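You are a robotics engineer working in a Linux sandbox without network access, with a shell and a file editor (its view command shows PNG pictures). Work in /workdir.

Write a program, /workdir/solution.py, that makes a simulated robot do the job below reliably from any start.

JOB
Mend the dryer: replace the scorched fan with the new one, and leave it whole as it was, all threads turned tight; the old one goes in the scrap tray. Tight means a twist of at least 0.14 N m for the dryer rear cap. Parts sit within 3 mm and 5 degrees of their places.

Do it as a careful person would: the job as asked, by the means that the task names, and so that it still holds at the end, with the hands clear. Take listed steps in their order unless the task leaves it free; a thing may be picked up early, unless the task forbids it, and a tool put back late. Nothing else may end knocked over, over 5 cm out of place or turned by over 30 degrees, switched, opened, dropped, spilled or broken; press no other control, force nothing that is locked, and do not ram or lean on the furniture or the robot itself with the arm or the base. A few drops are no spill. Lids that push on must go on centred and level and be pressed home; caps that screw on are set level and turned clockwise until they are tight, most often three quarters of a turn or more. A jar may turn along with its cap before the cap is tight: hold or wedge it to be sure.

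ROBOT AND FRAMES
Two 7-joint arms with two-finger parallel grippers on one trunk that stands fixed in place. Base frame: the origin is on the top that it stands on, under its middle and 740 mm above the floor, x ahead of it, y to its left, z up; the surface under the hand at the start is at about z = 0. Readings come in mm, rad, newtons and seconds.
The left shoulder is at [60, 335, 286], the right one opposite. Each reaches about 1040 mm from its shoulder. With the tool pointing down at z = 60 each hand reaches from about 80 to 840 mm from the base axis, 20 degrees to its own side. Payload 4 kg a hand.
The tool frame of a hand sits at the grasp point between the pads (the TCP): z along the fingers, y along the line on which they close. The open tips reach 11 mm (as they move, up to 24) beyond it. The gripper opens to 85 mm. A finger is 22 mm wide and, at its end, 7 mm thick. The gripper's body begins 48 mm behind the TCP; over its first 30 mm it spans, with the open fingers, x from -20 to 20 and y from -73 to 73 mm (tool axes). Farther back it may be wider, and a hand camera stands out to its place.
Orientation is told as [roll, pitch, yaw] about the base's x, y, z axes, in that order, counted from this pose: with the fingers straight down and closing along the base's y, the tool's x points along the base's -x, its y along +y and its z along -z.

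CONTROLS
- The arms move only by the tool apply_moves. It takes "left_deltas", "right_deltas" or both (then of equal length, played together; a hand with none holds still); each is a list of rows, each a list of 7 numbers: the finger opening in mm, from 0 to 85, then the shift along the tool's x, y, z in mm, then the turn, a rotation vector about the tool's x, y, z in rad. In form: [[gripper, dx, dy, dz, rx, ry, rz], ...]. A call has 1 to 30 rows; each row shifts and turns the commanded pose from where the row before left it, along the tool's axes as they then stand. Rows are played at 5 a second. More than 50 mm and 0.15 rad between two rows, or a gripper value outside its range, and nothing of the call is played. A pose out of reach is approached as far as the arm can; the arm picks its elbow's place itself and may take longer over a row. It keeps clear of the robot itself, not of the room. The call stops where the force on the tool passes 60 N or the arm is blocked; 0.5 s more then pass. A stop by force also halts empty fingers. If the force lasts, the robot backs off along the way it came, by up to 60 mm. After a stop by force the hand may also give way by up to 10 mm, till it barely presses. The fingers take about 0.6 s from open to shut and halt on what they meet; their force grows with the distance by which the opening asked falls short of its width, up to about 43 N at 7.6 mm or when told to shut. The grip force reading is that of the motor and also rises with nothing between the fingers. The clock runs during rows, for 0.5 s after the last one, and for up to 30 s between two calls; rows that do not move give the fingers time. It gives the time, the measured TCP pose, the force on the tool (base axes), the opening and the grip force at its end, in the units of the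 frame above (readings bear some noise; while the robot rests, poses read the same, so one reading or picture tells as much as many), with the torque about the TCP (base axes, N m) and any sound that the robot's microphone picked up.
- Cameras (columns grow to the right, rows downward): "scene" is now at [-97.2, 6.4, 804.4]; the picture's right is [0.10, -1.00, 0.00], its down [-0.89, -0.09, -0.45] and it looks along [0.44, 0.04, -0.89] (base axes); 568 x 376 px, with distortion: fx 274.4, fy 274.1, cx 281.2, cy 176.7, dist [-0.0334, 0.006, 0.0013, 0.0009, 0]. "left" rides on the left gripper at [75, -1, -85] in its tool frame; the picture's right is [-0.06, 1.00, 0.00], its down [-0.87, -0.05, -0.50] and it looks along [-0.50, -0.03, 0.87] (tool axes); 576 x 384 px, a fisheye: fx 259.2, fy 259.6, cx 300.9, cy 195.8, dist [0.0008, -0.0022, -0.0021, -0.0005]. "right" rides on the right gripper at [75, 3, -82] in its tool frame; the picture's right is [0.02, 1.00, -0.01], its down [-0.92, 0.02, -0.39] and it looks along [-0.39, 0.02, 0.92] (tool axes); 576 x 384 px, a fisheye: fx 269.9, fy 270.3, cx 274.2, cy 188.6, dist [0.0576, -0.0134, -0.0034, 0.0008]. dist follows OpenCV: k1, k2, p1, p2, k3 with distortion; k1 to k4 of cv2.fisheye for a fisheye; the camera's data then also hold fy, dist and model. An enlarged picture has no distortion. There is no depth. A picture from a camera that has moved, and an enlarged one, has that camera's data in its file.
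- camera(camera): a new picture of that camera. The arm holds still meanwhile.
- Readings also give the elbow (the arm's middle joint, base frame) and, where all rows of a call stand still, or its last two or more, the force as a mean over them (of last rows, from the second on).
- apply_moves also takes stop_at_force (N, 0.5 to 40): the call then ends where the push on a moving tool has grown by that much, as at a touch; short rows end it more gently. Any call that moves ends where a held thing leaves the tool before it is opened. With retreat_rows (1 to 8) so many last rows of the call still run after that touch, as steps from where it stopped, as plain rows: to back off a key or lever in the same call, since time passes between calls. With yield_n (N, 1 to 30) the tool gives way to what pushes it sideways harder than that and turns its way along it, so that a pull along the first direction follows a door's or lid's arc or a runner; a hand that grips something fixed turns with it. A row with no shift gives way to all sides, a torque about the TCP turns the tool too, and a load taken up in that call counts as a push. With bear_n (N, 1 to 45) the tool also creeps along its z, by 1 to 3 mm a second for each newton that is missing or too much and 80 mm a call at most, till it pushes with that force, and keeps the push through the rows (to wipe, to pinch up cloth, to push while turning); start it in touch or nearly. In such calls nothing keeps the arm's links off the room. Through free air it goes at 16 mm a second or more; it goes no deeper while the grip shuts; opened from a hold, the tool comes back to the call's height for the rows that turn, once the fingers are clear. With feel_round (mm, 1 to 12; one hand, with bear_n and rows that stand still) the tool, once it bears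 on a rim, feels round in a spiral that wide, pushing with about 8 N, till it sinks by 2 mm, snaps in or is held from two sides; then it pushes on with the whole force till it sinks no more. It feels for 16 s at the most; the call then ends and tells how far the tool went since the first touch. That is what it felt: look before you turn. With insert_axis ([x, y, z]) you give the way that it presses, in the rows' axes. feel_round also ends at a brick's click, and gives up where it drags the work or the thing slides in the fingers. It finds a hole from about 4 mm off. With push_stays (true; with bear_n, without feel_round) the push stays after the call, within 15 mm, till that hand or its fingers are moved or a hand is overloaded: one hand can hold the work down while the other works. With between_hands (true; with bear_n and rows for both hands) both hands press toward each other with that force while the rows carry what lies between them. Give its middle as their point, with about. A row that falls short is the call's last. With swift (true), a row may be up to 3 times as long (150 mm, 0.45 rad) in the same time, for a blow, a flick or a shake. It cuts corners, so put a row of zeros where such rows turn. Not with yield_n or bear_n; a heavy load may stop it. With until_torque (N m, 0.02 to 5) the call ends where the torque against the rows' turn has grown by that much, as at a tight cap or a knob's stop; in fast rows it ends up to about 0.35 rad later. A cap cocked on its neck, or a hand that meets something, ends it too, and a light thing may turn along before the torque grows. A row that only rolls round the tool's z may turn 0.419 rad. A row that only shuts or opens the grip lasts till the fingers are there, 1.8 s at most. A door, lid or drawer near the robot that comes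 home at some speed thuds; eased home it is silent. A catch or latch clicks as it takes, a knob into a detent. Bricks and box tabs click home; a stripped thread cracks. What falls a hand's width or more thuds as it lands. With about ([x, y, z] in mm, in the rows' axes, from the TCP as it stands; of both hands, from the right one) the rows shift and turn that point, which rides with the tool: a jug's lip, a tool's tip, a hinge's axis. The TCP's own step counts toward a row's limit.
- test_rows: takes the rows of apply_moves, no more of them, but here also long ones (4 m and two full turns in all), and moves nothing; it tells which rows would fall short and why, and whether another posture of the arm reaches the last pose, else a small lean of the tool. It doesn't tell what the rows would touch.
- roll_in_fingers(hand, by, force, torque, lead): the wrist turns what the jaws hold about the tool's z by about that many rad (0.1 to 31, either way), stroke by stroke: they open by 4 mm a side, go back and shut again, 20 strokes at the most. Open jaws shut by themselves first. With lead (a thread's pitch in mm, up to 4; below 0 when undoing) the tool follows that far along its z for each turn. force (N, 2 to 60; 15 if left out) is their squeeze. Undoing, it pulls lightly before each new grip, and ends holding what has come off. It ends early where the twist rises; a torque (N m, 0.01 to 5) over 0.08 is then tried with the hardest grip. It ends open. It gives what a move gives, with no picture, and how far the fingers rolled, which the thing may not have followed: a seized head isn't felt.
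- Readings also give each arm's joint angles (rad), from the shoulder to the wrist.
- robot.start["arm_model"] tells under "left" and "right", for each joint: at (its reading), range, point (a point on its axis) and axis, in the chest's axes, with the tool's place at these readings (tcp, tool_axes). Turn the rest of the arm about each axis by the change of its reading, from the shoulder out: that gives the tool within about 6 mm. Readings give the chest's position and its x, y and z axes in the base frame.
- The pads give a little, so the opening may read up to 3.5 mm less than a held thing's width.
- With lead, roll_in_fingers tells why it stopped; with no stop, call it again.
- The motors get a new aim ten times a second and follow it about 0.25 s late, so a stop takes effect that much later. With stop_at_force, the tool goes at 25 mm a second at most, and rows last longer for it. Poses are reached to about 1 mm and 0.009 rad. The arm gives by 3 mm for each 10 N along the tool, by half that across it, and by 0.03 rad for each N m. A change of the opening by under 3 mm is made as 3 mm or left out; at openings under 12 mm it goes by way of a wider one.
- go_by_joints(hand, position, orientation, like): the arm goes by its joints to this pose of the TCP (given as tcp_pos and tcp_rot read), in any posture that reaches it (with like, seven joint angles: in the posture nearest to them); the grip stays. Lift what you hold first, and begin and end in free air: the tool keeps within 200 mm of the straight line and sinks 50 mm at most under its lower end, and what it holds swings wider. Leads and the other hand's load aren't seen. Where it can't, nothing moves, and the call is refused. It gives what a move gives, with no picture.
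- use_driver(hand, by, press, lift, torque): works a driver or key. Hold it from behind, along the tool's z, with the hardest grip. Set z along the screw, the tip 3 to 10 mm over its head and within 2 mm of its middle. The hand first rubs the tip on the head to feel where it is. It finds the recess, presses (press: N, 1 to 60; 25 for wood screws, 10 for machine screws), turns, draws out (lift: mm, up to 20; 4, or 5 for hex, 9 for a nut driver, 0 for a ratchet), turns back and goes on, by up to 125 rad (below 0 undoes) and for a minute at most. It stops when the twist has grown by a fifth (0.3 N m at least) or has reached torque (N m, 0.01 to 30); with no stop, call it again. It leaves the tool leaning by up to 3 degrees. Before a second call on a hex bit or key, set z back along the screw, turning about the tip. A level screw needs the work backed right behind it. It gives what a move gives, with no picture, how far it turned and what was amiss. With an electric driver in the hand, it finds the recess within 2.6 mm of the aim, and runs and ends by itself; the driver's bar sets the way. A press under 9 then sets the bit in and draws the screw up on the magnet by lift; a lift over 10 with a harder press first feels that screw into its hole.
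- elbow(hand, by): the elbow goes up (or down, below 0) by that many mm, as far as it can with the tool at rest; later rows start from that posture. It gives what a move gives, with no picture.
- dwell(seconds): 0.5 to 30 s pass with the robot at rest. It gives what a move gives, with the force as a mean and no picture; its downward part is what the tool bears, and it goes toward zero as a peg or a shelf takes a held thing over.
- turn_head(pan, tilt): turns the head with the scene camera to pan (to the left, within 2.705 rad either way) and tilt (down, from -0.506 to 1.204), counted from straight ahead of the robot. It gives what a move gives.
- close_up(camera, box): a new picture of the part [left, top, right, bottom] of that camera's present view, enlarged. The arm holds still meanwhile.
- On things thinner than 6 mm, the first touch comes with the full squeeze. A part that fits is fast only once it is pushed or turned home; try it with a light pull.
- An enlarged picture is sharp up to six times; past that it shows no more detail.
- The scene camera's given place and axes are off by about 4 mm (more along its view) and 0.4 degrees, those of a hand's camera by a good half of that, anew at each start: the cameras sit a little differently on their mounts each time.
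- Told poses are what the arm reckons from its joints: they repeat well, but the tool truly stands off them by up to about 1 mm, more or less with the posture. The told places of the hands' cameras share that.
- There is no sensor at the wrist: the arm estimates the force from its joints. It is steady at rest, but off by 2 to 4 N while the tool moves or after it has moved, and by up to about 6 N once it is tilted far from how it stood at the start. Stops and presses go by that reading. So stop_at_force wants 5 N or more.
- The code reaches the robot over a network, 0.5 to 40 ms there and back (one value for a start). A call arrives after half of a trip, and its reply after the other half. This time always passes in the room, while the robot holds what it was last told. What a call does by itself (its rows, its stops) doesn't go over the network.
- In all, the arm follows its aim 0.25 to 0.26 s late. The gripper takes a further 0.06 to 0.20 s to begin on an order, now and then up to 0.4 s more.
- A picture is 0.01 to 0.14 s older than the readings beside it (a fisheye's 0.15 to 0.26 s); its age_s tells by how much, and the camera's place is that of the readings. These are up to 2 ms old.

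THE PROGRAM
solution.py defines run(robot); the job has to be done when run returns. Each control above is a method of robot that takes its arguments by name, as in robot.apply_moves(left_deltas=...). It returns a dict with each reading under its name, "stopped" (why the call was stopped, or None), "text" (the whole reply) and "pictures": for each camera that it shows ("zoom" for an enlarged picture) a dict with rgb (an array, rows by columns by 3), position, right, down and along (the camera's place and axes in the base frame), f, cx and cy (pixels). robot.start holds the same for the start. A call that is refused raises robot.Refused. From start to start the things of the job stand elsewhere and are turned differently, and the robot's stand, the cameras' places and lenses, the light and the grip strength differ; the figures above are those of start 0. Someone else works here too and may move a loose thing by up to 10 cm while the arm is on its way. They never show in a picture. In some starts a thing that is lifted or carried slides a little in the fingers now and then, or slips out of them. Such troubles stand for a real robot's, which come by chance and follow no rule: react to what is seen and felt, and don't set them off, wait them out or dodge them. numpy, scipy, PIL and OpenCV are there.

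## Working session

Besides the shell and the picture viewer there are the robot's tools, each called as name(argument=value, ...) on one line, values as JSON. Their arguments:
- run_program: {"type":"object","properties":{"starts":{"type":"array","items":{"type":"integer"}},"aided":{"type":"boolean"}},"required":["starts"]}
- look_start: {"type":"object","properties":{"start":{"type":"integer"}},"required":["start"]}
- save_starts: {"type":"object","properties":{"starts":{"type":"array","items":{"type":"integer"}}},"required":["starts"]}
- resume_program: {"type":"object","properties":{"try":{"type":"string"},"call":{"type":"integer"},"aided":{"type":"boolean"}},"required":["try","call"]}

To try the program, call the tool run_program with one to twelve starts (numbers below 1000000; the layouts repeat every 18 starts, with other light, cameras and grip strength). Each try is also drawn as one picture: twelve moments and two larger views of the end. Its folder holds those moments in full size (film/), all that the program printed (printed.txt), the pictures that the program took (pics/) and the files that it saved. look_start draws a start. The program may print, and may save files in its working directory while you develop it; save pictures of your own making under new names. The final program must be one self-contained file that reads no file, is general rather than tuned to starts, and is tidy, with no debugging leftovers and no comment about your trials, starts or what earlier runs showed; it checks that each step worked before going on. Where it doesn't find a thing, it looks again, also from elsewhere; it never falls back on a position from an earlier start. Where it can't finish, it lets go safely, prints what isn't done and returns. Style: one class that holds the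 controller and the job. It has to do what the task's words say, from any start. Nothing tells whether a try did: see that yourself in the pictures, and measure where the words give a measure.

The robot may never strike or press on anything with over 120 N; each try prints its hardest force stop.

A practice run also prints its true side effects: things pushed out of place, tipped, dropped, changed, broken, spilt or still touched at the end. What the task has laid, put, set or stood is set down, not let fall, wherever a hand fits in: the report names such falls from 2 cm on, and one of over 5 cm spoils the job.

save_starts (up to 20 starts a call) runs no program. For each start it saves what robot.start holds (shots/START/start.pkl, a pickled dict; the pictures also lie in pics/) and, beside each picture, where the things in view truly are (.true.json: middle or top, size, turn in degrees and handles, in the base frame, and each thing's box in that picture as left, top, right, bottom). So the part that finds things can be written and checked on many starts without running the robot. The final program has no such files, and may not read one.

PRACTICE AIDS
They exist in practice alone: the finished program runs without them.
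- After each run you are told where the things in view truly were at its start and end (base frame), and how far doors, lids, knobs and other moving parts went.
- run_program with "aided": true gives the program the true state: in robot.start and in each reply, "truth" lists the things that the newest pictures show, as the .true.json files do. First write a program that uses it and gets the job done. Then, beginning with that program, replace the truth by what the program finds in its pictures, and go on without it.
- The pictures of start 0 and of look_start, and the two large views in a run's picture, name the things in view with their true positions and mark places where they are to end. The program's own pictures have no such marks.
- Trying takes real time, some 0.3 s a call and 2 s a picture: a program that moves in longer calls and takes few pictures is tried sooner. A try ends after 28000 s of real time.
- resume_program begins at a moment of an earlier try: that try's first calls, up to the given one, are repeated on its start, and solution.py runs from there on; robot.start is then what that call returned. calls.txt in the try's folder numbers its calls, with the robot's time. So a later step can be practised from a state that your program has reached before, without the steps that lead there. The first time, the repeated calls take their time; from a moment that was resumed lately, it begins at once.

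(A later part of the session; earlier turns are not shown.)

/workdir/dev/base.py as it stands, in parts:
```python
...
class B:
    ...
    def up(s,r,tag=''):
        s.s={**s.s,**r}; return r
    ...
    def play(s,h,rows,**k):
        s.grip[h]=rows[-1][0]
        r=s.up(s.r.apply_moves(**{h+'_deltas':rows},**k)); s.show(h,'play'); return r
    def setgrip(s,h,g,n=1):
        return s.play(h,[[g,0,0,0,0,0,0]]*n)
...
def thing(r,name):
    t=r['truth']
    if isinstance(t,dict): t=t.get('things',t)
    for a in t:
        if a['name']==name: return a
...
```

```bash
cd /workdir && cat runs/008_start0/printed.txt | sed "s/('scorched[^)]*)//; s/ q \[[^]]*\]//; s/dryer //g; s/\.0\([],]\)/\1/g" | cut -c1-210 | head -80; cat runs/008_start0/calls.txt | tail -32 | tr '\n' ';'
```

```text
play t 228.6 [190.6, 160.4, 195.9] [0.007, -0.006, -0.003] F [1.7, -5.2, 18.7] T [-0.31, -0.1, -0.02] g 13.6 42.6 STOP None
    {} [('filter', [260, -150, 14], -97, 0, [0, 29]), ('new fan', [190, 160, 169], 40, 0, [159, 179]), ('rear cap', [339, -61, 21], -94, 0, [0, 42]), ]
play t 229.5 [190.5, 160.4, 195.8] [0.007, -0.007, -0.003] F [1.6, -5.7, 20.4] T [-0.31, -0.1, -0.02] g 13.6 42.6 STOP None
    {} [('filter', [260, -150, 14], -97, 0, [0, 29]), ('new fan', [190, 160, 169], 40, 1, [159, 179]), ('rear cap', [339, -61, 21], -94, 0, [0, 42]), ]
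play t 230.5 [190.8, 160.1, 195] [0.007, -0.005, -0.003] F [2.3, -6.2, 20.6] T [-0.33, 0.03, 0.03] g 13.6 42.3 STOP None
    {'heard': 'snap'} [('filter', [260, -150, 14], -97, 0, [0, 29]), ('new fan', [190, 160, 168], 40, 0, [158, 178]), ('rear cap', [339, -61, 21], -94, 0, [0, 42]), ]
play t 231.6 [190.9, 160.1, 195] [0.007, -0.003, -0.003] F [2.4, -2.4, 9.6] T [-0.2, 0, 0.03] g 13.6 42.9 STOP None
    {} [('filter', [260, -150, 14], -97, 0, [0, 29]), ('new fan', [190, 160, 168], 40, 0, [158, 178]), ('rear cap', [339, -61, 21], -94, 0, [0, 42]), ]
play t 233.2 [190.9, 160.1, 194.9] [0.007, -0.003, -0.002] F [-0.1, 0.1, 0] T [-0.12, 0.01, 0.02] g 30.4 0.0 STOP None
go t 234.1 [189, 160.2, 234.9] [-0.001, 0.003, 0.007] F [-1.2, -0.8, -0.2] T [0.01, -0.13, -0.1] g 30.4 0.0 STOP None
go t 236.3 [259.3, -150.6, 240] [0.002, 0.003, 0] F [-0.6, -0.4, 0.4] T [-0.07, 0.14, -0.1] g 70.4 0.1 STOP None
go t 237.8 [259.7, -150.3, 50.3] [-0.002, 0.007, 0] F [-1.1, -0.6, 1.5] T [0.07, -0.08, 0.17] g 70.4 0.1 STOP None
go t 239.4 [260.4, -150.5, 27.4] [-0.003, -0.003, 0] F [-1.1, -0.4, 1.2] T [0, -0.12, 0.12] g 70.4 0.1 STOP None
play t 240.5 [260.3, -150.5, 27.4] [-0.003, -0.003, 0] F [-1.2, -0.4, 1.2] T [0, -0.12, 0.12] g 46.8 17.0 STOP None
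go t 243.0 [259.7, -150.3, 239.6] [-0.003, -0.003, 0] F [-1.2, -0.8, 0.2] T [0.06, -0.02, -0.07] g 46.8 16.6 STOP None
go t 245.9 [192, 160.4, 241.7] [0.004, -0.002, -0.002] F [-1.1, -0.7, 0.6] T [0, -0.18, -0.05] g 46.8 16.4 STOP None
go t 247.4 [189.4, 159.7, 212.1] [0.004, -0.002, -0.002] F [-0.5, -0.5, -0.6] T [-0.05, -0.02, 0.04] g 46.8 16.8 STOP None
go t 249.6 [190.2, 159.5, 189.9] [-0.005, 0.005, -0.002] F [-1.9, -0.3, -0.7] T [0.01, -0.26, 0.07] g 46.8 16.8 STOP None
    {} [('filter', [190, 159, 176], -98, 0, [161, 191]), ('new fan', [190, 160, 168], 40, 0, [158, 178]), ('rear cap', [339, -61, 21], -94, 0, [0, 42]), ]
play t 250.5 [190.2, 159.5, 188.6] [-0.005, 0.005, -0.002] F [-2.3, -0.4, -0.5] T [0.04, -0.31, 0.07] g 46.8 16.8 STOP None
    {} [('filter', [190, 159, 175], -98, 1, [160, 190]), ('new fan', [190, 160, 168], 40, 0, [158, 178]), ('rear cap', [339, -61, 21], -94, 0, [0, 42]), ]
play t 251.5 [189.8, 159.5, 186.3] [-0.005, 0.005, -0.002] F [-2.3, -0.5, -0.4] T [0.03, -0.31, 0.1] g 46.8 17.4 STOP None
    {} [('filter', [190, 159, 173], -98, 1, [158, 188]), ('new fan', [190, 160, 168], 40, 0, [158, 178]), ('rear cap', [339, -61, 21], -94, 0, [0, 42]), ]
play t 252.4 [190, 159.6, 185.3] [-0.005, 0.005, -0.002] F [-2, -0.5, -0.5] T [0.05, -0.26, 0.07] g 46.8 16.6 STOP None
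    {} [('filter', [190, 159, 172], -98, 1, [157, 187]), ('new fan', [190, 160, 168], 40, 0, [158, 178]), ('rear cap', [339, -61, 21], -94, 0, [0, 42]), ]
play t 254.1 [190, 159.9, 183.7] [-0.004, 0.005, -0.002] F [-2.2, -0.5, 2] T [0.13, -0.28, 0.03] g 46.8 16.4 STOP None
    {} [('filter', [190, 159, 170], -98, 0, [155, 185]), ('new fan', [190, 160, 168], 40, 0, [158, 178]), ('rear cap', [339, -61, 21], -94, 0, [0, 42]), ]
play t 255.0 [190, 160.2, 183.5] [-0.004, 0.005, -0.002] F [-2.1, -0.6, 3.2] T [0.12, -0.3, 0.04] g 46.8 16.8 STOP None
    {} [('filter', [190, 160, 170], -98, 0, [155, 185]), ('new fan', [190, 160, 168], 40, 0, [158, 178]), ('rear cap', [339, -61, 21], -94, 0, [0, 42]), ]
play t 256.0 [190.1, 160.3, 182.2] [-0.005, 0.003, -0.002] F [-2.1, -1.1, 4.5] T [0.07, -0.36, 0] g 46.8 17.0 STOP None
    {} [('filter', [190, 160, 169], -98, 0, [154, 183]), ('new fan', [190, 160, 168], 40, 0, [158, 178]), ('rear cap', [339, -61, 21], -94, 0, [0, 42]), ]
play t 256.9 [190.1, 160.3, 182.1] [-0.004, 0.002, -0.004] F [-2.3, -2, 7.3] T [0.05, -0.43, -0.01] g 46.8 17.0 STOP None
    {} [('filter', [190, 160, 168], -98, 0, [154, 183]), ('new fan', [190, 160, 168], 40, 0, [158, 178]), ('rear cap', [339, -61, 21], -94, 0, [0, 42]), ]
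play t 257.9 [190, 160.2, 182] [-0.002, 0.002, -0.002] F [-2.6, 0.4, 7.3] T [0.09, -0.48, 0.01] g 46.8 17.0 STOP None
    {} [('filter', [190, 160, 168], -98, 0, [154, 183]), ('new fan', [190, 160, 168], 40, 0, [158, 178]), ('rear cap', [339, -61, 21], -94, 0, [0, 42]), ]
play t 258.8 [190, 160.2, 181.9] [0, 0.002, -0.002] F [-2.4, -1.4, 11.9] T [0.09, -0.39, 0] g 46.8 16.0 STOP None
    {} [('filter', [190, 160, 168], -98, 0, [154, 183]), ('new fan', [190, 160, 168], 40, 0, [158, 178]), ('rear cap', [339, -61, 21], -94, 0, [0, 42]), ]
play t 259.7 [190, 160.3, 181.9] [-0.002, 0.002, -0.002] F [-2.5, -4.2, 14.6] T [0.03, -0.36, 0.01] g 46.8 17.0 STOP None
    {} [('filter', [190, 160, 168], -98, 0, [154, 183]), ('new fan', [190, 160, 168], 40, 0, [158, 178]), ('rear cap', [339, -61, 21], -94, 0, [0, 42]), ]
play t 260.7 [190, 160.1, 180.8] [0, 0.002, 0] F [-2.4, -2.7, 16.3] T [-0.03, -0.37, 0.08] g 46.8 17.4 STOP None
    {} [('filter', [190, 160, 168], -98, 0, [154, 183]), ('new fan', [190, 160, 168], 40, 0, [158, 178]), ('rear cap', [339, -61, 21], -94, 0, [0, 42]), ]
play t 261.6 [189.8, 160.3, 180.2] [0, 0.002, 0] F [-2.4, -2.9, 16.5] T [-0.01, -0.36, 0.09] g 46.8 18.1 STOP None
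    {} [('filter', [190, 160, 168], -98, 0, [154, 183]), ('new fan', [190, 160, 168], 40, 0, [158, 178]), ('rear cap', [339, -61, 21], -94, 0, [0, 42]), ]
play t 262.5 [189.7, 160.4, 174.4] [0, 0.003, 0] F [-1.6, -1.2, 11.8] T [-0.07, -0.24, 0.15] g 46.8 17.9 STOP None
    {} [('filter', [190, 160, 168], -98, 0, [154, 183]), ('new fan', [190, 160, 168], 40, 0, [158, 178]), ('rear cap', [339, -61, 21], -94, 0, [0, 42]), ]
play t 263.5 [189.7, 160.4, 174.4] [0, 0.003, 0] F [-1.6, -1.2, 13.4] T [-0.17, -0.26, 0.11] g 46.8 18.8 STOP None
    {} [('filter', [190, 160, 168], -98, 0, [154, 183]), ('new fan', [190, 160, 168], 40, 0, [158, 178]), ('rear cap', [339, -61, 21], -94, 0, [0, 42]), ]
play t 264.4 [189.7, 160.4, 174.4] [0, 0.003, 0] F [-1.4, 0, 8.2] T [-0.01, -0.26, 0.17] g 46.8 18.5 STOP None
    {} [('filter', [190, 160, 168], -98, 0, [154, 183]), ('new fan', [190, 160, 168], 40, 0, [158, 178]), ('rear cap', [339, -61, 21], -94, 0, [0, 42]), ]
play t 265.8 [189.7, 160.4, 174.5] [0, 0.004, 0.002] F [-1.8, -0.1, 0.6] T [-0.04, -0.21, 0.06] g 70.4 0.0 STOP None
go t 266.9 [189.7, 159.9, 236.9] [-0.005, 0.002, 0.004] F [0, -1.3, 0.9] T [0.07, -0.08, -0.07] g 70.4 0.1 STOP None
go t 269.6 [337.7, -60.9, 240] [-0.002, -0.003, -0.003] F [-1.1, -0.7, 0.4] T [0.1, -0.05, -0.09] g 80.4 0.1 STOP None
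go t 271.9 [340.2, -61.4, 61.4] [0, -0.005, -0.003] F [-1.1, 0.4, 0] T [-0.2, -0.15, -0.07] g 80.4 0.0 STOP None
go t 273.6 [338.7, -61.4, 31.7] [-0.002, 0.005, -0.004] F [-1.3, 0.5, 1.5] T [-0.19, -0.21, 0.07] g 80.4 0.0 STOP None
play t 275.0 [338.7, -61.5, 31.9] [-0.004, 0.005, -0.004] F [-1.1, 0.3, 2] T [-0.22, -0.19, 0.08] g 57.2 42.7 STOP None
go t 276.7 [338, -61.8, 250.3] [0.002, 0, 0.006] F [-1.2, -0.6, 0.1] T [0.11, -0.2, -0.08] g 57.2 42.6 STOP None
go t 278.6 [191.7, 160.6, 249.8] [0.005, 0, 0.003] F [-0.7, -0.6, -0.4] T [0, -0.21, 0.08] g 57.2 42.6 STOP None
go t 280.0 [189.6, 159.7, 224.8] [0, 0, -0.005] F [-0.7, -1, 0.8] T [0.02, -0.11, 0.18] g 57.2 42.3 STOP None
go t 283.8 [189.6, 160.2, 184.5] [-0.003, -0.001, 0.003] F [-1.2, -0.4, 0.9] T [0.08, -0.14, 0.04] g 57.2 42.9 STOP stopped in row 15 (right hand): the force on the tool changed by as much as was asked; the com
    {} [('filter', [190, 160, 169], -98, 0, [154, 183]), ('new fan', [190, 160, 168], 40, 0, [158, 178]), ('rear cap', [190, 160, 173], -95, 0, [152, 194]), ]
play t 285.4 [189.6, 160.1, 184.5] [-0.002, -0.001, 0.003] F [-1.2, 0.5, 5.8] T [0, -0.11, 0.05] g 57.2 42.5 STOP None
    {} [('filter', [190, 160, 169], -98, 0, [154, 183]), ('new fan', [190, 160, 168], 40, 0, [158, 178]), ('rear cap', [190, 160, 173], -95, 0, [152, 194]), ]
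play t 287.1 [189.5, 160.9, 184.3] [-0.001, 0, -0.798] F [-1.4, 0.6, 6] T [-0.05, -0.16, 0.13] g 57.2 42.8 STOP None
    {} [('filter', [190, 160, 169], -98, 0, [154, 183]), ('new fan', [190, 160, 168], 40, 0, [158, 178]), ('rear cap', [190, 160, 173], -141, 0, [152, 194]), ]
play t 288.8 [190.3, 160.9, 184.1] [-0.004, 0.002, -1.596] F [0.1, 4.1, 4] T [-0.19, 0.14, 0.13] g 57.2 42.9 STOP None
    {} [('filter', [190, 160, 169], -98, 0, [154, 183]), ('new fan', [190, 160, 168], 40, 0, [158, 178]), ('rear cap', [190, 160, 173], 174, 0, [152, 194]), ]
play t 290.6 [190.8, 160.6, 183.8] [-0.004, 0.002, -2.402] F [0.3, -0.3, 4.8] T [0.29, -0.06, 0.02] g 57.2 42.8 STOP None
    {} [('filter', [190, 160, 169], -98, 0, [154, 183]), ('new fan', [190, 160, 168], 40, 0, [158, 178]), ('rear cap', [190, 160, 173], 127, 0, [152, 194]), ]
play t 292.3 [191, 159.9, 183.7] [-0.005, 0.002, 3.089] F [-0.1, 1, 5.7] T [-0.21, -0.18, 0.04] g 57.2 42.6 STOP None
    {} [('filter', [190, 160, 169], -98, 0, [154, 183]), ('new fan', [190, 160, 168], 40, 0, [158, 178]), ('rear cap', [190, 160, 172], 82, 0, [151, 193]), ]
play t 294.1 [190.6, 159.5, 183.3] [-0.005, 0.002, 2.288] F [0.1, -0.7, 5.8] T [0.02, 0.03, 0.03] g 57.2 42.6 STOP None
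    {} [('filter', [190, 160, 169], -98, 0, [154, 183]), ('new fan', [190, 160, 168], 40, 0, [158, 178]), ('rear cap', [190, 160, 172], 36, 0, [151, 193]), ]
play t 295.4 [190.7, 159.4, 183.2] [-0.005, 0.002, 2.283] F [-0.8, -0.8, 0.5] T [0.1, -0.05, 0.02] g 70.0 0.1 STOP None
roll t 356.3 [189.8, 159.9, 179.6] [0.003, -0.009, 1.234] F [-0.7, 0.2, -0.4] T [-0.11, -0.01, 0.14] g 71.2 0.1 STOP None
    {'fingers rolled': 13.614, 'strokes': 5} [('filter', [190, 160, 169], -98, 0, [154, 183]), ('new fan', [190, 160, 168], 40, 0, [158, 178]), ('rear cap', [190, 160, 168], -25, 0, [147, 189]), ]
148 255.0 s apply_moves;149 256.0 s apply_moves;150 256.9 s apply_moves;151 257.9 s apply_moves;152 258.8 s apply_moves;153 259.7 s apply_moves;154 260.7 s apply_moves;155 261.6 s apply_moves;156 262.5 s apply_moves;157 263.5 s apply_moves;158 264.4 s apply_moves;159 265.8 s apply_moves;160 266.9 s apply_moves;161 266.9 s camera;162 269.6 s apply_moves;163 271.9 s apply_moves;164 273.6 s apply_moves;165 275.0 s apply_moves;166 276.7 s apply_moves;167 278.6 s apply_moves;168 280.0 s apply_moves;169 280.0 s camera;170 283.8 s apply_moves;171 285.4 s apply_moves;172 287.1 s apply_moves;173 288.8 s apply_moves;174 290.6 s apply_moves;175 292.3 s apply_moves;176 294.1 s apply_moves;177 295.4 s apply_moves;178 356.3 s roll_in_fingers;179 356.4 s camera;
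```

```bash
cd /workdir && cat > dev/p8.py <<'EOF'
def run(robot):
    b=B(robot); h='right'
    b.play(h,[[72,0,0,0,0,0,-0.4]]*6)
    for i in range(3): b.play(h,[[72,0,0,0,0,0,0.01]]*2+[[72,0,0,0,0,0,0]]*3)
    b.setgrip(h,0,2)
    for i in range(25):
        r=b.play(h,[[0,0,0,0,0,0,0.01]]*2+[[0,0,0,0,0,0,0]]*3); print(r.get('heard'),thing(r,'dryer rear cap')['yaw'])
    print(r['text'])
    for i in range(12):
        r=b.play(h,[[0,0,0,0,0,0,0.03]]*3+[[0,0,0,0,0,0,0]]*3); print(r.get('heard'),thing(r,'dryer rear cap')['yaw'])
    for i in range(12):
        r=b.play(h,[[0,0,0,0,0,0,-0.01]]*3+[[0,0,0,0,0,0,0]]*3); print(r.get('heard'),thing(r,'dryer rear cap')['yaw'])
EOF
cat dev/base.py dev/p8.py > solution.py
```

```text
(no output)
```

resume_program(try="008_start0", call=179, aided=true)

```text
start 0: the program ran to its end; ended at 446 s after 54 calls; force stops 0; side effects: mend cap is still touched; picture: runs/009_start0/film.png
truly, at the start (base frame, mm): new fan middle [89.0, 195.0, 10.0], turned 41.0 degrees; dryer rear cap middle [190.0, 160.0, 169.0], turned -154.0 degrees; scrap tray top [96.0, -143.0, 4.0], turned -101.0 degrees; dryer repair leaflet middle [406.0, 378.0, 131.0], turned -89.0 degrees
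truly, at the end (base frame, mm): dryer filter middle [190.0, 160.0, 169.0], turned -98.0 degrees; new fan middle [190.0, 160.0, 168.0], turned 40.0 degrees; dryer rear cap middle [190.0, 160.0, 168.0], turned -96.0 degrees; scorched fan middle [102.0, -128.0, 13.0], turned -99.0 degrees; scrap tray top [96.0, -143.0, 4.0], turned -101.0 degrees; dryer repair leaflet middle [406.0, 378.0, 131.0], turned -89.0 degrees; scrap tray middle [96.0, -143.0, 13.0], turned -101.0 degrees
.2 42.4 q [0.826, 0.745, -0.876, 1.475, 0.599, 1.19, -2.843] STOP None
None -111.0
play t 425.1 [189.6, 161.7, 178.8] [-0.009, -0.009, 1.995] F [0.2, 4.0, -0.6] T [0.12, -0.1, 0.03] g 57.2 43.1 q [0.874, 0.705, -0.768, 1.477, 0.518, 1.155, -2.873] STOP None
None -116.0
play t 426.9 [189.5, 161.7, 178.8] [-0.007, -0.01, 2.023] F [0.6, 2.9, -1.3] T [0.08, -0.1, 0.04] g 57.2 42.4 q [0.869, 0.707, -0.773, 1.477, 0.522, 1.155, -2.848] STOP None
None -115.0
play t 428.6 [189.5, 161.6, 178.8] [-0.009, -0.012, 2.059] F [1.2, 4.1, -1.1] T [-0.08, -0.05, -0.01] g 57.2 42.3 q [0.864, 0.709, -0.782, 1.478, 0.525, 1.155, -2.815] STOP None
None -113.0
play t 430.3 [189.4, 161.7, 178.8] [-0.007, -0.01, 2.086] F [1.0, 4.1, -0.4] T [0.18, 0.0, 0.05] g 57.2 42.7 q [0.862, 0.712, -0.787, 1.477, 0.529, 1.159, -2.791] STOP None
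None -111.0
play t 432.1 [189.4, 161.6, 178.9] [-0.007, -0.01, 2.113] F [1.2, 4.6, -0.2] T [0.12, 0.0, 0.08] g 57.2 42.2 q [0.86, 0.714, -0.792, 1.477, 0.532, 1.161, -2.766] STOP None
None -109.0
play t 433.8 [189.4, 161.6, 178.9] [-0.007, -0.012, 2.147] F [1.0, 4.9, 0.2] T [0.04, -0.12, 0.11] g 57.2 42.0 q [0.855, 0.716, -0.799, 1.478, 0.538, 1.161, -2.737] STOP None
None -108.0
play t 435.5 [189.3, 161.6, 178.9] [-0.009, -0.012, 2.171] F [1.5, 5.3, 0.3] T [0.05, -0.08, 0.08] g 57.2 42.0 q [0.853, 0.717, -0.805, 1.478, 0.541, 1.162, -2.714] STOP None
None -106.0
play t 437.3 [189.3, 161.6, 178.9] [-0.007, -0.01, 2.203] F [1.4, 4.9, 0.1] T [0.26, -0.06, 0.06] g 57.2 42.3 q [0.852, 0.719, -0.81, 1.477, 0.545, 1.166, -2.686] STOP None
None -104.0
play t 439.0 [189.2, 161.5, 178.9] [-0.007, -0.011, 2.234] F [1.1, 5.2, 0.1] T [0.23, -0.06, 0.03] g 57.2 43.2 q [0.848, 0.723, -0.817, 1.477, 0.55, 1.168, -2.658] STOP None
None -103.0
play t 440.7 [189.2, 161.5, 178.9] [-0.009, -0.012, 2.262] F [1.3, 5.0, 0.1] T [0.18, -0.09, 0.12] g 57.2 42.1 q [0.845, 0.723, -0.822, 1.478, 0.553, 1.168, -2.632] STOP None
None -101.0
play t 442.5 [189.2, 161.5, 178.9] [-0.007, -0.009, 2.297] F [0.5, 2.9, 0.0] T [0.23, -0.08, 0.01] g 57.2 41.9 q [0.843, 0.728, -0.829, 1.475, 0.559, 1.173, -2.602] STOP None
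None -99.0
play t 444.2 [189.1, 161.5, 178.9] [-0.007, -0.009, 2.325] F [0.9, 3.0, 0.1] T [0.23, -0.02, 0.0] g 57.2 42.6 q [0.841, 0.73, -0.834, 1.475, 0.562, 1.175, -2.576] STOP None
None -97.0
play t 445.9 [189.1, 161.4, 178.9] [-0.009, -0.011, 2.353] F [1.3, 3.2, 0.5] T [0.07, 0.02, 0.01] g 57.2 42.5 q [0.836, 0.73, -0.84, 1.478, 0.565, 1.175, -2.552] STOP None
None -96.0
```

save_starts(starts=[18,19,20,21,22,23,24,25,26,27,28,29,30,31,32,33,34,35,36,54])

```text
shots/18: start.pkl, pics/000_scene.true.json, pics/000_right.true.json, pics/000_left.true.json
shots/19: start.pkl, pics/000_scene.true.json, pics/000_right.true.json, pics/000_left.true.json
shots/20: start.pkl, pics/000_scene.true.json, pics/000_right.true.json, pics/000_left.true.json
shots/21: start.pkl, pics/000_scene.true.json, pics/000_right.true.json, pics/000_left.true.json
shots/22: start.pkl, pics/000_scene.true.json, pics/000_right.true.json, pics/000_left.true.json
shots/23: start.pkl, pics/000_scene.true.json, pics/000_right.true.json, pics/000_left.true.json
shots/24: start.pkl, pics/000_scene.true.json, pics/000_right.true.json, pics/000_left.true.json
shots/25: start.pkl, pics/000_scene.true.json, pics/000_right.true.json, pics/000_left.true.json
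shots/26: start.pkl, pics/000_scene.true.json, pics/000_right.true.json, pics/000_left.true.json
shots/27: start.pkl, pics/000_scene.true.json, pics/000_right.true.json, pics/000_left.true.json
shots/28: start.pkl, pics/000_scene.true.json, pics/000_right.true.json, pics/000_left.true.json
shots/29: start.pkl, pics/000_scene.true.json, pics/000_right.true.json, pics/000_left.true.json
shots/30: start.pkl, pics/000_scene.true.json, pics/000_right.true.json, pics/000_left.true.json
shots/31: start.pkl, pics/000_scene.true.json, pics/000_right.true.json, pics/000_left.true.json
shots/32: start.pkl, pics/000_scene.true.json, pics/000_right.true.json, pics/000_left.true.json
shots/33: start.pkl, pics/000_scene.true.json, pics/000_right.true.json, pics/000_left.true.json
shots/34: start.pkl, pics/000_scene.true.json, pics/000_right.true.json, pics/000_left.true.json
shots/35: start.pkl, pics/000_scene.true.json, pics/000_right.true.json, pics/000_left.true.json
shots/36: start.pkl, pics/000_scene.true.json, pics/000_right.true.json, pics/000_left.true.json
shots/54: start.pkl, pics/000_scene.true.json, pics/000_right.true.json, pics/000_left.true.json
```

```bash
cd /workdir && cat runs/009_start0/printed.txt | grep -E "^(play|None|[a-z]+ -?[0-9.]+$|right_mean|.*torque)" | sed "s/ q \[[^]]*\]//; s/STOP None//" | paste -sd' ' | sed 's/play/\n/g'| cut -c1-170; python3 -c "
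import pickle, json
for s in [0,18,36,54,1,19,6,24,13,31]:
    d=pickle.load(open(f'shots/{s}/start.pkl','rb'))
    t=json.load(open(f'shots/{s}/pics/000_scene.true.json'))
    print(s,d['left_tcp_pos'],d['right_tcp_pos'],d['pictures']['scene']['position'],[(th['name'][-6:],th.get('centre',th.get('top')),th['yaw']) for th in t['things'][:3]])
"
```

```text
 t 359.4 [188.6, 159.6, 179.2] [-0.007, 0.007, -2.648] F [-0.5, -1.5, 0.1] T [0.26, 0.03, -0.04] g 71.2 0.1  
 t 360.9 [188.7, 159.6, 179.1] [-0.007, 0.007, -2.665] F [-0.3, -1.5, 0.1] T [0.27, 0.04, -0.02] g 71.2 0.1  
 t 362.5 [188.6, 159.7, 179.0] [-0.007, 0.006, -2.686] F [-0.4, -1.1, -0.1] T [0.22, 0.08, -0.04] g 71.2 0.1  
 t 364.0 [188.6, 159.7, 178.9] [-0.007, 0.005, -2.703] F [-0.3, -1.4, -0.1] T [0.26, 0.12, -0.01] g 71.2 0.0  
 t 365.8 [188.8, 159.4, 179.1] [-0.003, 0.005, -2.703] F [-0.2, -4.1, 0.7] T [0.28, 0.18, 0.0] g 57.2 43.0  
 t 367.4 [188.8, 159.5, 179.1] [-0.003, 0.003, -2.728] F [-0.4, -4.3, 0.6] T [0.31, 0.09, 0.02] g 57.2 42.6  None -26.0 
 t 368.9 [188.7, 159.5, 179.1] [-0.005, 0.003, -2.749] F [-0.4, -1.5, -0.1] T [0.23, 0.11, -0.01] g 57.2 42.9  None -27.0 
 t 370.4 [188.7, 159.5, 179.1] [-0.005, 0.003, -2.765] F [-0.4, -0.9, -0.4] T [0.21, 0.09, 0.03] g 57.2 42.6  None -28.0 
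 t 372.0 [188.7, 159.5, 179.1] [-0.005, 0.004, -2.782] F [-0.8, -0.8, -0.5] T [0.17, 0.02, 0.01] g 57.2 42.7  None -29.0 
 t 373.5 [188.7, 159.6, 179.1] [-0.005, 0.004, -2.806] F [-0.7, -0.7, 0.0] T [0.13, 0.06, 0.03] g 57.2 42.9  None -31.0 
 t 375.1 [188.7, 159.6, 179.1] [-0.005, 0.004, -2.824] F [-0.5, -0.8, 0.2] T [0.14, 0.05, -0.01] g 57.2 42.4  None -32.0 
 t 376.6 [188.7, 159.6, 179.1] [-0.005, 0.003, -2.843] F [-0.8, -0.9, 0.6] T [0.15, 0.01, 0.02] g 57.2 42.9  None -33.0 
 t 378.1 [188.7, 159.7, 179.1] [-0.005, 0.004, -2.866] F [-0.4, -1.4, 0.5] T [0.23, 0.01, 0.03] g 57.2 42.9  None -34.0 
 t 379.7 [188.7, 159.7, 179.1] [-0.005, 0.004, -2.883] F [-0.8, -1.0, 0.4] T [0.18, -0.03, 0.04] g 57.2 43.0  None -35.0 
 t 381.2 [188.6, 159.7, 179.0] [-0.003, 0.003, -2.902] F [-0.9, -1.2, 0.5] T [0.21, -0.07, 0.07] g 57.2 42.3  None -36.0 
 t 382.8 [188.6, 159.8, 179.0] [-0.003, 0.003, -2.925] F [-0.6, -1.0, 0.2] T [0.26, -0.01, 0.03] g 57.2 42.4  None -38.0 
 t 384.3 [188.6, 159.8, 179.0] [-0.003, 0.003, -2.943] F [-0.2, -1.1, 0.2] T [0.25, -0.01, 0.04] g 57.2 43.0  None -39.0 
 t 385.8 [188.6, 159.8, 179.0] [-0.003, 0.004, -2.962] F [-0.3, -1.0, 0.3] T [0.16, -0.06, 0.0] g 57.2 42.1  None -40.0 
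 t 387.4 [188.6, 159.9, 179.0] [-0.004, 0.003, -2.985] F [-0.8, -1.0, -0.1] T [0.14, -0.09, 0.01] g 57.2 42.4  None -41.0 
 t 388.9 [188.6, 159.9, 179.0] [-0.004, 0.003, -3.002] F [-0.9, -1.1, -0.1] T [0.17, -0.11, 0.01] g 57.2 42.6  None -42.0 
 t 390.4 [188.6, 160.0, 179.0] [-0.003, 0.003, -3.026] F [-0.9, -1.6, 2.6] T [0.2, -0.1, 0.08] g 57.2 42.2  None -43.0 
 t 392.0 [188.6, 160.0, 179.0] [-0.006, 0.004, -3.046] F [-0.8, -1.3, 0.5] T [0.22, -0.02, 0.06] g 57.2 42.7  None -45.0 
 t 393.5 [188.6, 160.0, 179.0] [-0.006, 0.004, -3.066] F [-0.7, -1.1, 0.3] T [0.23, 0.01, 0.07] g 57.2 42.4  None -46.0 
 t 395.0 [188.6, 160.1, 179.0] [-0.005, 0.003, -3.082] F [-0.5, -1.2, 0.6] T [0.26, 0.02, 0.08] g 57.2 42.1  None -47.0 
 t 396.6 [188.6, 160.1, 179.0] [-0.005, 0.003, -3.108] F [-0.8, -1.1, 0.6] T [0.25, -0.04, 0.07] g 57.2 42.4  None -48.0 
 t 398.1 [188.6, 160.1, 179.0] [-0.005, 0.004, -3.121] F [-0.5, -1.1, 1.1] T [0.23, 0.01, 0.08] g 57.2 42.6  None -49.0 
 t 399.6 [188.4, 160.2, 179.0] [-0.006, 0.004, 3.14] F [-0.8, -1.4, 1.4] T [0.29, -0.03, 0.07] g 57.2 42.6  None -50.0 
 t 401.2 [188.4, 160.2, 179.0] [-0.005, 0.004, 3.122] F [-0.7, -1.4, 1.4] T [0.26, -0.01, 0.05] g 57.2 43.2  None -51.0 
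 t 402.7 [188.4, 160.3, 178.9] [-0.004, 0.003, 3.098] F [0.1, -1.6, 4.8] T [0.15, -0.11, 0.05] g 57.2 42.7  None -53.0 
 t 404.3 [188.4, 160.3, 178.9] [-0.005, 0.003, 3.077] F [-0.2, 0.0, 1.6] T [0.1, -0.12, 0.01] g 57.2 42.8  None -54.0 left_torque: [-0.07, 0.14, 0.0] right_mean force: [-
 t 406.0 [188.4, 160.5, 178.9] [-0.006, 0.004, 2.993] F [-0.5, 0.6, 1.3] T [0.04, -0.28, -0.08] g 57.2 42.6  None -59.0 
 t 407.7 [188.4, 160.6, 178.9] [-0.005, 0.002, 2.902] F [-0.2, 3.1, 1.3] T [0.01, -0.11, 0.07] g 57.2 42.5  None -64.0 
 t 409.5 [188.6, 161.0, 179.0] [-0.005, 0.002, 2.81] F [-0.2, 3.8, 1.4] T [-0.05, -0.11, 0.08] g 57.2 42.4  None -69.0 
 t 411.2 [188.7, 161.1, 178.9] [-0.007, 0.0, 2.721] F [-0.3, 2.5, 0.8] T [-0.04, 0.01, 0.13] g 57.2 42.5  None -74.0 
 t 412.9 [188.8, 161.2, 178.9] [-0.007, -0.002, 2.628] F [-0.9, 2.6, 0.2] T [0.04, -0.18, 0.06] g 57.2 43.0  None -80.0 
 t 414.7 [188.9, 161.3, 178.8] [-0.008, -0.002, 2.536] F [1.4, 3.7, -0.1] T [-0.05, 0.08, -0.06] g 57.2 42.2  None -85.0 
 t 416.4 [188.9, 161.4, 178.8] [-0.009, -0.003, 2.45] F [1.9, 2.6, -0.1] T [0.03, 0.08, -0.05] g 57.2 42.4  None -90.0 
 t 418.2 [189.1, 161.5, 178.8] [-0.009, -0.003, 2.356] F [1.4, 2.6, 0.5] T [0.08, 0.05, 0.04] g 57.2 42.8  None -95.0 
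 t 419.9 [189.2, 161.5, 178.9] [-0.009, -0.003, 2.271] F [1.9, 2.8, -0.2] T [-0.05, 0.17, 0.09] g 57.2 42.7  None -100.0 
 t 421.6 [189.3, 161.6, 178.8] [-0.009, -0.005, 2.177] F [1.8, 4.0, 0.2] T [0.02, 0.02, 0.09] g 57.2 42.7  None -106.0 
 t 423.4 [189.4, 161.7, 178.8] [-0.009, -0.009, 2.086] F [1.8, 6.6, -0.1] T [-0.33, 0.12, 0.05] g 57.2 42.4  None -111.0 
 t 425.1 [189.6, 161.7, 178.8] [-0.009, -0.009, 1.995] F [0.2, 4.0, -0.6] T [0.12, -0.1, 0.03] g 57.2 43.1  None -116.0 
 t 426.9 [189.5, 161.7, 178.8] [-0.007, -0.01, 2.023] F [0.6, 2.9, -1.3] T [0.08, -0.1, 0.04] g 57.2 42.4  None -115.0 
 t 428.6 [189.5, 161.6, 178.8] [-0.009, -0.012, 2.059] F [1.2, 4.1, -1.1] T [-0.08, -0.05, -0.01] g 57.2 42.3  None -113.0 
 t 430.3 [189.4, 161.7, 178.8] [-0.007, -0.01, 2.086] F [1.0, 4.1, -0.4] T [0.18, 0.0, 0.05] g 57.2 42.7  None -111.0 
 t 432.1 [189.4, 161.6, 178.9] [-0.007, -0.01, 2.113] F [1.2, 4.6, -0.2] T [0.12, 0.0, 0.08] g 57.2 42.2  None -109.0 
 t 433.8 [189.4, 161.6, 178.9] [-0.007, -0.012, 2.147] F [1.0, 4.9, 0.2] T [0.04, -0.12, 0.11] g 57.2 42.0  None -108.0 
 t 435.5 [189.3, 161.6, 178.9] [-0.009, -0.012, 2.171] F [1.5, 5.3, 0.3] T [0.05, -0.08, 0.08] g 57.2 42.0  None -106.0 
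 t 437.3 [189.3, 161.6, 178.9] [-0.007, -0.01, 2.203] F [1.4, 4.9, 0.1] T [0.26, -0.06, 0.06] g 57.2 42.3  None -104.0 
 t 439.0 [189.2, 161.5, 178.9] [-0.007, -0.011, 2.234] F [1.1, 5.2, 0.1] T [0.23, -0.06, 0.03] g 57.2 43.2  None -103.0 
 t 440.7 [189.2, 161.5, 178.9] [-0.009, -0.012, 2.262] F [1.3, 5.0, 0.1] T [0.18, -0.09, 0.12] g 57.2 42.1  None -101.0 
 t 442.5 [189.2, 161.5, 178.9] [-0.007, -0.009, 2.297] F [0.5, 2.9, 0.0] T [0.23, -0.08, 0.01] g 57.2 41.9  None -99.0 
 t 444.2 [189.1, 161.5, 178.9] [-0.007, -0.009, 2.325] F [0.9, 3.0, 0.1] T [0.23, -0.02, 0.0] g 57.2 42.6  None -97.0 
 t 445.9 [189.1, 161.4, 178.9] [-0.009, -0.011, 2.353] F [1.3, 3.2, 0.5] T [0.07, 0.02, 0.01] g 57.2 42.5  None -96.0
0 [378.3, 499.9, 411.2] [374.9, 34.2, 361.6] [-97.2   6.4 804.4] [('ew fan', [89.0, 195.0, 10.0], 41.0), ('ar cap', [190.0, 160.0, 169.0], -154.0), ('p tray', [96.0, -143.0, 4.0], -101.0)]
18 [321.5, 438.1, 458.8] [375.6, 4.6, 371.8] [ -752.3 -1260.7  1604.6] [('ew fan', [89.0, 195.0, 10.0], 41.0), ('ar cap', [190.0, 160.0, 169.0], -154.0), ('p tray', [96.0, -143.0, 4.0], -101.0)]
36 [256.6, 274.4, 463.4] [374.6, 33.0, 401.0] [-572.2 -917.5 1421.9] [('ew fan', [89.0, 195.0, 10.0], 41.0), ('ar cap', [190.0, 160.0, 169.0], -154.0), ('p tray', [96.0, -143.0, 4.0], -101.0)]
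54 [317.3, 440.9, 445.0] [372.4, 54.1, 337.9] [-100.    -9.8  802.3] [('ew fan', [89.0, 195.0, 10.0], 41.0), ('ar cap', [190.0, 160.0, 169.0], -154.0), ('p tray', [96.0, -143.0, 4.0], -101.0)]
1 [341.2, 308.4, 405.8] [459.3, -23.8, 364.4] [-1355.4 -1432.8   681.1] [('ew fan', [147.0, 246.0, 9.0], 141.0), ('ar cap', [196.0, 113.0, 172.0], -141.0), ('p tray', [121.0, -192.0, 3.0], -93.0)]
19 [438.1, 452.4, 377.3] [372.9, -52.0, 452.9] [-101.7   12.4  801.3] [('ew fan', [147.0, 246.0, 9.0], 141.0), ('ar cap', [196.0, 113.0, 172.0], -141.0), ('p tray', [121.0, -192.0, 3.0], -93.0)]
6 [393.8, 238.7, 365.5] [369.8, -69.9, 429.6] [-1097.   -633.2   856.1] [('ew fan', [413.0, 197.0, 3.0], 104.0), ('ar cap', [308.0, 96.0, 167.0], -126.0), ('p tray', [82.0, -127.0, -3.0], -127.0)]
24 [325.8, 189.8, 452.5] [366.7, -83.1, 381.3] [-99.7 -18.2 804.2] [('ew fan', [413.0, 197.0, 3.0], 104.0), ('ar cap', [308.0, 96.0, 167.0], -126.0), ('p tray', [82.0, -127.0, -3.0], -127.0)]
13 [459.0, 290.6, 371.5] [365.6, -88.2, 392.2] [-94.  -22.5 810.9] [('ew fan', [217.0, 108.0, 3.0], 32.0), ('ar cap', [312.0, 147.0, 164.0], 46.0), ('p tray', [222.0, -160.0, -3.0], -107.0)]
31 [326.3, 187.5, 464.5] [356.8, -118.7, 452.0] [-97.8   7.5 803.9] [('ew fan', [218.0, 108.0, 3.0], 32.0), ('ar cap', [312.0, 146.0, 164.0], 46.0), ('p tray', [222.0, -160.0, -3.0], -107.0)]
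```

```bash
cd /workdir && cat > dev/p9.py <<'EOF'
def run(robot):
    b=B(robot); h='right'; tot=4.0
    for k in range(5):
        b.play(h,[[72,0,0,0,0,0,-0.4]]*10)
        b.setgrip(h,0,2)
        for i in range(20):
            r=b.up(robot.apply_moves(right_deltas=[[0,0,0,0.1/np.pi,0,0,0.1]]*2+[[0,0,0,0,0,0,0]]*2)); tot+=0.2
            t=thing(r,'dryer rear cap')
            print('%.1f'%tot,r['right_tcp_pos'],r['right_tcp_rot'][2],r['right_mean force'],r['right_torque'],r.get('heard'),t['yaw'],t['foot_top_z'],t['centre'][2],r['stopped'])
        b.setgrip(h,72)
EOF
cat dev/base.py dev/p9.py > solution.py
```

```text
(no output)
```

resume_program(try="008_start0", call=177, aided=true)

```text
start 0: the program ran to its end; ended at 466 s after 115 calls; force stops 0; side effects: the hand isn't clear of mend fan; picture: runs/011_start0/film.png
truly, at the start (base frame, mm): new fan middle [89.0, 195.0, 10.0], turned 41.0 degrees; dryer rear cap middle [190.0, 160.0, 169.0], turned -154.0 degrees; scrap tray top [96.0, -143.0, 4.0], turned -101.0 degrees; dryer repair leaflet middle [406.0, 378.0, 131.0], turned -89.0 degrees
truly, at the end (base frame, mm): dryer filter middle [190.0, 160.0, 169.0], turned -98.0 degrees; new fan middle [190.0, 160.0, 168.0], turned 40.0 degrees; dryer rear cap middle [190.0, 160.0, 167.0], turned -163.0 degrees; scorched fan middle [102.0, -128.0, 13.0], turned -99.0 degrees; scrap tray top [96.0, -143.0, 4.0], turned -101.0 degrees; dryer repair leaflet middle [406.0, 378.0, 131.0], turned -89.0 degrees; scrap tray middle [96.0, -143.0, 13.0], turned -101.0 degrees
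, 3.0, -0.8] T [0.19, 0.08, -0.08] g 57.2 43.1 q [0.677, 1.094, -1.513, 1.463, 1.093, 1.566, 1.021] STOP None
20.2 [185.3, 160.9, 180.3] -0.164 [-2.75, 4.4, -1.22] [-0.05, 0.13, 0.8] None -164.0 [146.0, 188.0] 167.0 None
20.4 [185.9, 161.9, 180.6] -0.351 [-1.47, 5.24, 0.09] [0.06, -0.07, 1.41] None -164.0 [146.0, 188.0] 167.0 None
20.6 [187.2, 161.8, 180.9] -0.569 [-2.05, 6.76, 0.75] [0.02, -0.12, 0.73] None -164.0 [146.0, 188.0] 167.0 None
20.8 [188.6, 161.8, 181.0] -0.75 [1.16, 5.0, 0.24] [-0.06, -0.2, 1.35] None -164.0 [146.0, 188.0] 167.0 None
21.0 [189.5, 161.3, 181.0] -0.976 [1.81, 4.3, 0.04] [0.04, -0.05, 0.76] None -164.0 [146.0, 188.0] 167.0 None
21.2 [189.9, 161.2, 180.9] -1.154 [2.87, 5.64, 0.6] [-0.2, -0.11, 1.38] None -164.0 [146.0, 188.0] 167.0 None
21.4 [190.5, 160.5, 181.1] -1.379 [2.57, 4.24, 2.17] [-0.05, -0.08, 0.6] None -164.0 [146.0, 188.0] 167.0 None
21.6 [190.5, 160.2, 181.0] -1.553 [3.05, 1.67, 2.01] [-0.02, -0.11, 1.39] None -164.0 [146.0, 188.0] 167.0 None
21.8 [190.0, 158.7, 181.1] -1.77 [1.76, -2.41, 2.46] [0.26, -0.13, 0.73] None -164.0 [146.0, 188.0] 167.0 None
22.0 [190.0, 159.5, 181.0] -1.957 [3.84, -0.79, 3.17] [0.27, 0.03, 1.53] None -164.0 [146.0, 188.0] 167.0 None
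22.2 [190.9, 160.3, 181.2] -2.173 [3.14, 0.72, 2.9] [0.12, -0.06, 0.86] None -164.0 [146.0, 188.0] 167.0 None
22.4 [189.7, 159.4, 180.9] -2.36 [3.87, -1.18, 3.07] [0.01, -0.06, 1.33] None -164.0 [146.0, 188.0] 167.0 None
22.6 [189.4, 159.6, 181.0] -2.581 [2.21, 0.0, 3.46] [0.02, 0.04, 0.83] None -164.0 [146.0, 188.0] 167.0 None
22.8 [188.1, 159.3, 180.8] -2.761 [0.23, -0.89, 3.41] [-0.09, -0.09, 1.16] None -164.0 [146.0, 188.0] 167.0 None
23.0 [188.3, 159.8, 180.8] -2.976 [0.59, -0.23, 2.79] [0.03, -0.11, 0.74] None -164.0 [146.0, 188.0] 167.0 None
23.2 [186.4, 160.5, 180.7] 3.121 [-1.77, 0.93, 1.95] [0.04, -0.04, 1.27] None -164.0 [146.0, 188.0] 167.0 None
23.4 [188.2, 160.9, 180.7] 2.902 [-0.28, 0.03, 3.0] [0.33, -0.07, 0.88] None -164.0 [146.0, 188.0] 167.0 None
23.6 [185.9, 162.1, 180.7] 2.723 [-3.09, 4.86, 1.88] [0.36, -0.15, 1.23] None -164.0 [146.0, 188.0] 167.0 None
23.8 [190.5, 160.0, 180.9] 2.501 [2.61, 0.62, 2.33] [0.16, -0.03, 0.83] None -164.0 [146.0, 188.0] 167.0 None
24.0 [187.3, 163.2, 181.4] 2.318 [-1.08, 7.17, 0.74] [0.16, -0.22, 1.27] None -164.0 [146.0, 188.0] 167.0 None
play t 466.4 [187.3, 163.2, 181.2] [0.0, -0.005, 2.318] F [-0.6, -1.3, -0.1] T [0.17, -0.2, 0.13] g 72.0 0.1 q [0.923, 0.684, -0.679, 1.461, 0.445, 1.152, -2.496] STOP None
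```

```bash
cd /workdir && cat runs/010_start0/printed.txt | grep -v ^play | sed 's/None//g' | awk 'NR%2==0 || (NR>40 && NR<70)'
```

```text
cat: runs/010_start0/printed.txt: No such file or directory
```

```bash
cd /workdir && cat runs/011_start0/printed.txt | grep -v ^play | sed 's/None//g' | awk '(NR%4==0 && NR<70) || (NR>70 && NR<83)'; grep ^play runs/011_start0/printed.txt | cut -c1-200
```

```text
4.8 [188.9, 161.9, 179.9] -0.801 [0.91, 5.51, 1.06] [0.0, -0.18, 0.07]  -10.0 [151.0, 193.0] 172.0 
5.6 [190.3, 162.1, 179.7] -1.604 [3.09, 4.81, 0.23] [0.24, 0.04, -0.05]  -56.0 [151.0, 193.0] 172.0 
6.4 [191.6, 161.5, 179.5] -2.4 [4.04, 4.91, -0.26] [0.23, 0.02, 0.03]  -102.0 [150.0, 192.0] 171.0 
7.2 [192.0, 160.2, 179.0] 3.079 [2.27, 1.87, 0.3] [-0.04, -0.06, -0.06]  -148.0 [150.0, 192.0] 171.0 
8.0 [191.4, 158.8, 178.9] 2.281 [3.39, -1.05, 1.57] [0.2, 0.06, 0.05]  166.0 [150.0, 192.0] 171.0 
8.8 [188.8, 161.8, 180.0] -0.799 [0.25, 4.97, 0.72] [0.2, -0.09, -0.06]  120.0 [150.0, 192.0] 171.0 
9.6 [190.4, 162.3, 179.8] -1.595 [2.12, 8.15, 0.94] [0.08, -0.01, -0.06]  75.0 [149.0, 191.0] 170.0 
10.4 [191.9, 161.4, 179.7] -2.398 [3.75, 5.87, 0.23] [0.2, -0.33, 0.01]  29.0 [149.0, 191.0] 170.0 
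11.2 [192.3, 160.1, 179.2] 3.079 [5.02, 2.32, -0.32] [-0.08, -0.07, -0.04]  -17.0 [149.0, 191.0] 170.0 
12.0 [191.6, 158.7, 178.9] 2.283 [2.52, 0.49, 0.41] [-0.15, -0.15, 0.09]  -63.0 [149.0, 191.0] 170.0 
12.8 [189.0, 161.8, 180.0] -0.798 [-0.36, 5.64, 0.87] [0.01, -0.16, -0.05]  -109.0 [148.0, 190.0] 169.0 
13.6 [190.5, 162.3, 179.8] -1.599 [2.23, 6.41, 0.89] [0.02, -0.13, 0.13]  -154.0 [148.0, 190.0] 169.0 
14.4 [191.9, 161.7, 179.4] -2.405 [3.93, 5.24, 0.16] [0.12, -0.26, 0.06]  159.0 [148.0, 190.0] 169.0 
15.2 [192.4, 160.1, 179.3] 3.084 [4.81, 1.73, 0.4] [-0.05, -0.19, 0.02]  114.0 [148.0, 190.0] 169.0 
16.0 [191.5, 158.7, 178.9] 2.277 [4.43, 0.5, 0.72] [-0.7, 0.55, -0.07]  68.0 [147.0, 189.0] 168.0 
16.8 [189.3, 161.2, 179.8] -0.801 [0.97, 4.34, 0.67] [0.0, -0.13, 0.1]  22.0 [147.0, 189.0] 168.0 
17.6 [190.4, 161.8, 179.4] -1.599 [2.98, 5.92, 0.27] [0.12, -0.04, -0.05]  -23.0 [147.0, 189.0] 168.0 
18.2 [191.1, 161.4, 179.4] -2.201 [3.25, 6.55, -1.07] [0.11, -0.37, -0.01]  -58.0 [147.0, 189.0] 168.0 
18.4 [191.3, 161.3, 179.3] -2.4 [3.12, 4.52, -0.57] [0.06, -0.33, 0.07]  -69.0 [147.0, 189.0] 168.0 
18.6 [191.5, 161.1, 179.2] -2.603 [2.84, 3.66, 0.12] [-0.41, -0.53, 0.06]  -81.0 [147.0, 189.0] 168.0 
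18.8 [191.5, 160.7, 179.2] -2.803 [3.42, 4.09, 0.9] [-0.06, -0.28, 0.03]  -92.0 [147.0, 189.0] 168.0 
19.0 [191.6, 160.5, 179.1] -3.004 [3.41, 3.97, 0.21] [-0.03, -0.28, 0.0]  -104.0 [147.0, 189.0] 168.0 
19.2 [191.6, 160.2, 179.0] 3.082 [3.3, 2.8, -0.4] [-0.29, -0.26, -0.08]  -115.0 [146.0, 188.0] 167.0 
19.4 [191.5, 159.8, 178.9] 2.88 [3.68, 2.45, -0.66] [-0.19, -0.07, 0.04]  -127.0 [146.0, 188.0] 167.0 
19.6 [191.4, 159.5, 178.8] 2.68 [4.23, 3.49, -0.68] [-0.12, -0.15, -0.08]  -138.0 [146.0, 188.0] 167.0 
19.8 [191.2, 159.3, 178.7] 2.487 [4.37, 2.08, -0.75] [-0.09, 0.11, 0.19]  -149.0 [146.0, 188.0] 167.0 
20.0 [191.2, 159.2, 178.6] 2.288 [3.73, 0.86, -0.35] [-0.18, 0.03, 0.29]  -161.0 [146.0, 188.0] 167.0 
20.2 [185.3, 160.9, 180.3] -0.164 [-2.75, 4.4, -1.22] [-0.05, 0.13, 0.8]  -164.0 [146.0, 188.0] 167.0 
20.4 [185.9, 161.9, 180.6] -0.351 [-1.47, 5.24, 0.09] [0.06, -0.07, 1.41]  -164.0 [146.0, 188.0] 167.0 
play t 300.1 [188.5, 159.5, 179.5] [0.0, 0.0, -0.002] F [-0.4, -1.7, 0.7] T [0.32, -0.05, 0.12] g 73.2 0.1 q [0.714, 0.911, -1.22, 1.463, 0.859, 1.365, 1.162] STOP None
play t 302.0 [188.4, 160.3, 180.2] [0.004, 0.0, -0.002] F [0.0, 1.5, 0.8] T [0.37, -0.06, 0.12] g 56.8 42.4 q [0.712, 0.909, -1.22, 1.463, 0.859, 1.361, 1.162] STOP None
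play t 330.3 [191.4, 158.8, 178.9] [-0.001, 0.004, 2.281] F [-0.9, -1.4, 1.6] T [0.18, -0.01, 0.03] g 72.8 0.2 q [1.168, 0.593, -0.232, 1.484, 0.152, 1.082, -2.292] STOP None
play t 334.4 [189.1, 159.9, 180.5] [0.003, -0.003, 0.0] F [-0.8, -0.5, 0.6] T [0.08, -0.09, 0.08] g 72.8 0.0 q [0.698, 0.953, -1.297, 1.464, 0.923, 1.412, 1.121] STOP None
play t 336.0 [188.3, 160.2, 180.1] [0.002, -0.003, 0.002] F [-0.7, 2.4, 0.4] T [0.18, -0.09, 0.09] g 56.8 42.5 q [0.7, 0.953, -1.295, 1.463, 0.922, 1.41, 1.122] STOP None
play t 364.3 [191.6, 158.6, 178.8] [0.002, 0.007, 2.283] F [-1.1, -0.6, 0.2] T [-0.06, -0.07, 0.08] g 72.8 0.1 q [1.112, 0.609, -0.323, 1.475, 0.209, 1.098, -2.337] STOP None
play t 368.3 [188.7, 159.2, 179.6] [0.002, -0.003, 0.007] F [-0.6, 0.5, 0.9] T [-0.13, -0.01, -0.06] g 72.8 0.0 q [0.677, 1.073, -1.484, 1.466, 1.072, 1.545, 1.035] STOP None
play t 369.9 [188.3, 160.2, 180.2] [0.004, -0.004, 0.002] F [-0.6, 3.3, 0.9] T [-0.09, -0.14, -0.08] g 57.2 42.6 q [0.679, 1.072, -1.48, 1.464, 1.07, 1.541, 1.03] STOP None
play t 397.8 [188.6, 159.7, 180.0] [-0.002, -0.002, 2.285] F [1.1, -0.6, 1.2] T [-0.01, 0.17, -0.02] g 72.0 0.1 q [0.951, 0.66, -0.614, 1.475, 0.401, 1.131, -2.494] STOP None
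play t 402.0 [189.1, 159.9, 179.9] [0.002, 0.002, 0.002] F [-0.5, -1.1, 1.1] T [0.16, -0.2, 0.05] g 72.0 0.0 q [0.675, 1.089, -1.503, 1.461, 1.084, 1.56, 1.026] STOP None
play t 403.8 [189.1, 160.3, 179.9] [0.002, 0.0, 0.0] F [0.1, -1.0, 1.5] T [0.14, -0.25, 0.01] g 57.6 42.7 q [0.675, 1.087, -1.501, 1.461, 1.084, 1.559, 1.025] STOP None
play t 432.1 [191.2, 159.2, 178.5] [0.002, 0.007, 2.288] F [-0.5, 0.2, -0.3] T [-0.18, -0.07, 0.08] g 72.4 0.0 q [0.942, 0.674, -0.634, 1.466, 0.421, 1.147, -2.501] STOP None
play t 436.4 [188.2, 159.0, 179.7] [0.002, 0.0, 0.002] F [0.4, 0.7, -0.8] T [-0.11, 0.05, -0.06] g 72.4 0.1 q [0.675, 1.094, -1.513, 1.464, 1.093, 1.567, 1.018] STOP None
play t 438.2 [188.2, 160.1, 180.3] [0.004, 0.0, 0.003] F [0.4, 3.0, -0.8] T [0.19, 0.08, -0.08] g 57.2 43.1 q [0.677, 1.094, -1.513, 1.463, 1.093, 1.566, 1.021] STOP None
play t 466.4 [187.3, 163.2, 181.2] [0.0, -0.005, 2.318] F [-0.6, -1.3, -0.1] T [0.17, -0.2, 0.13] g 72.0 0.1 q [0.923, 0.684, -0.679, 1.461, 0.445, 1.152, -2.496] STOP None
```

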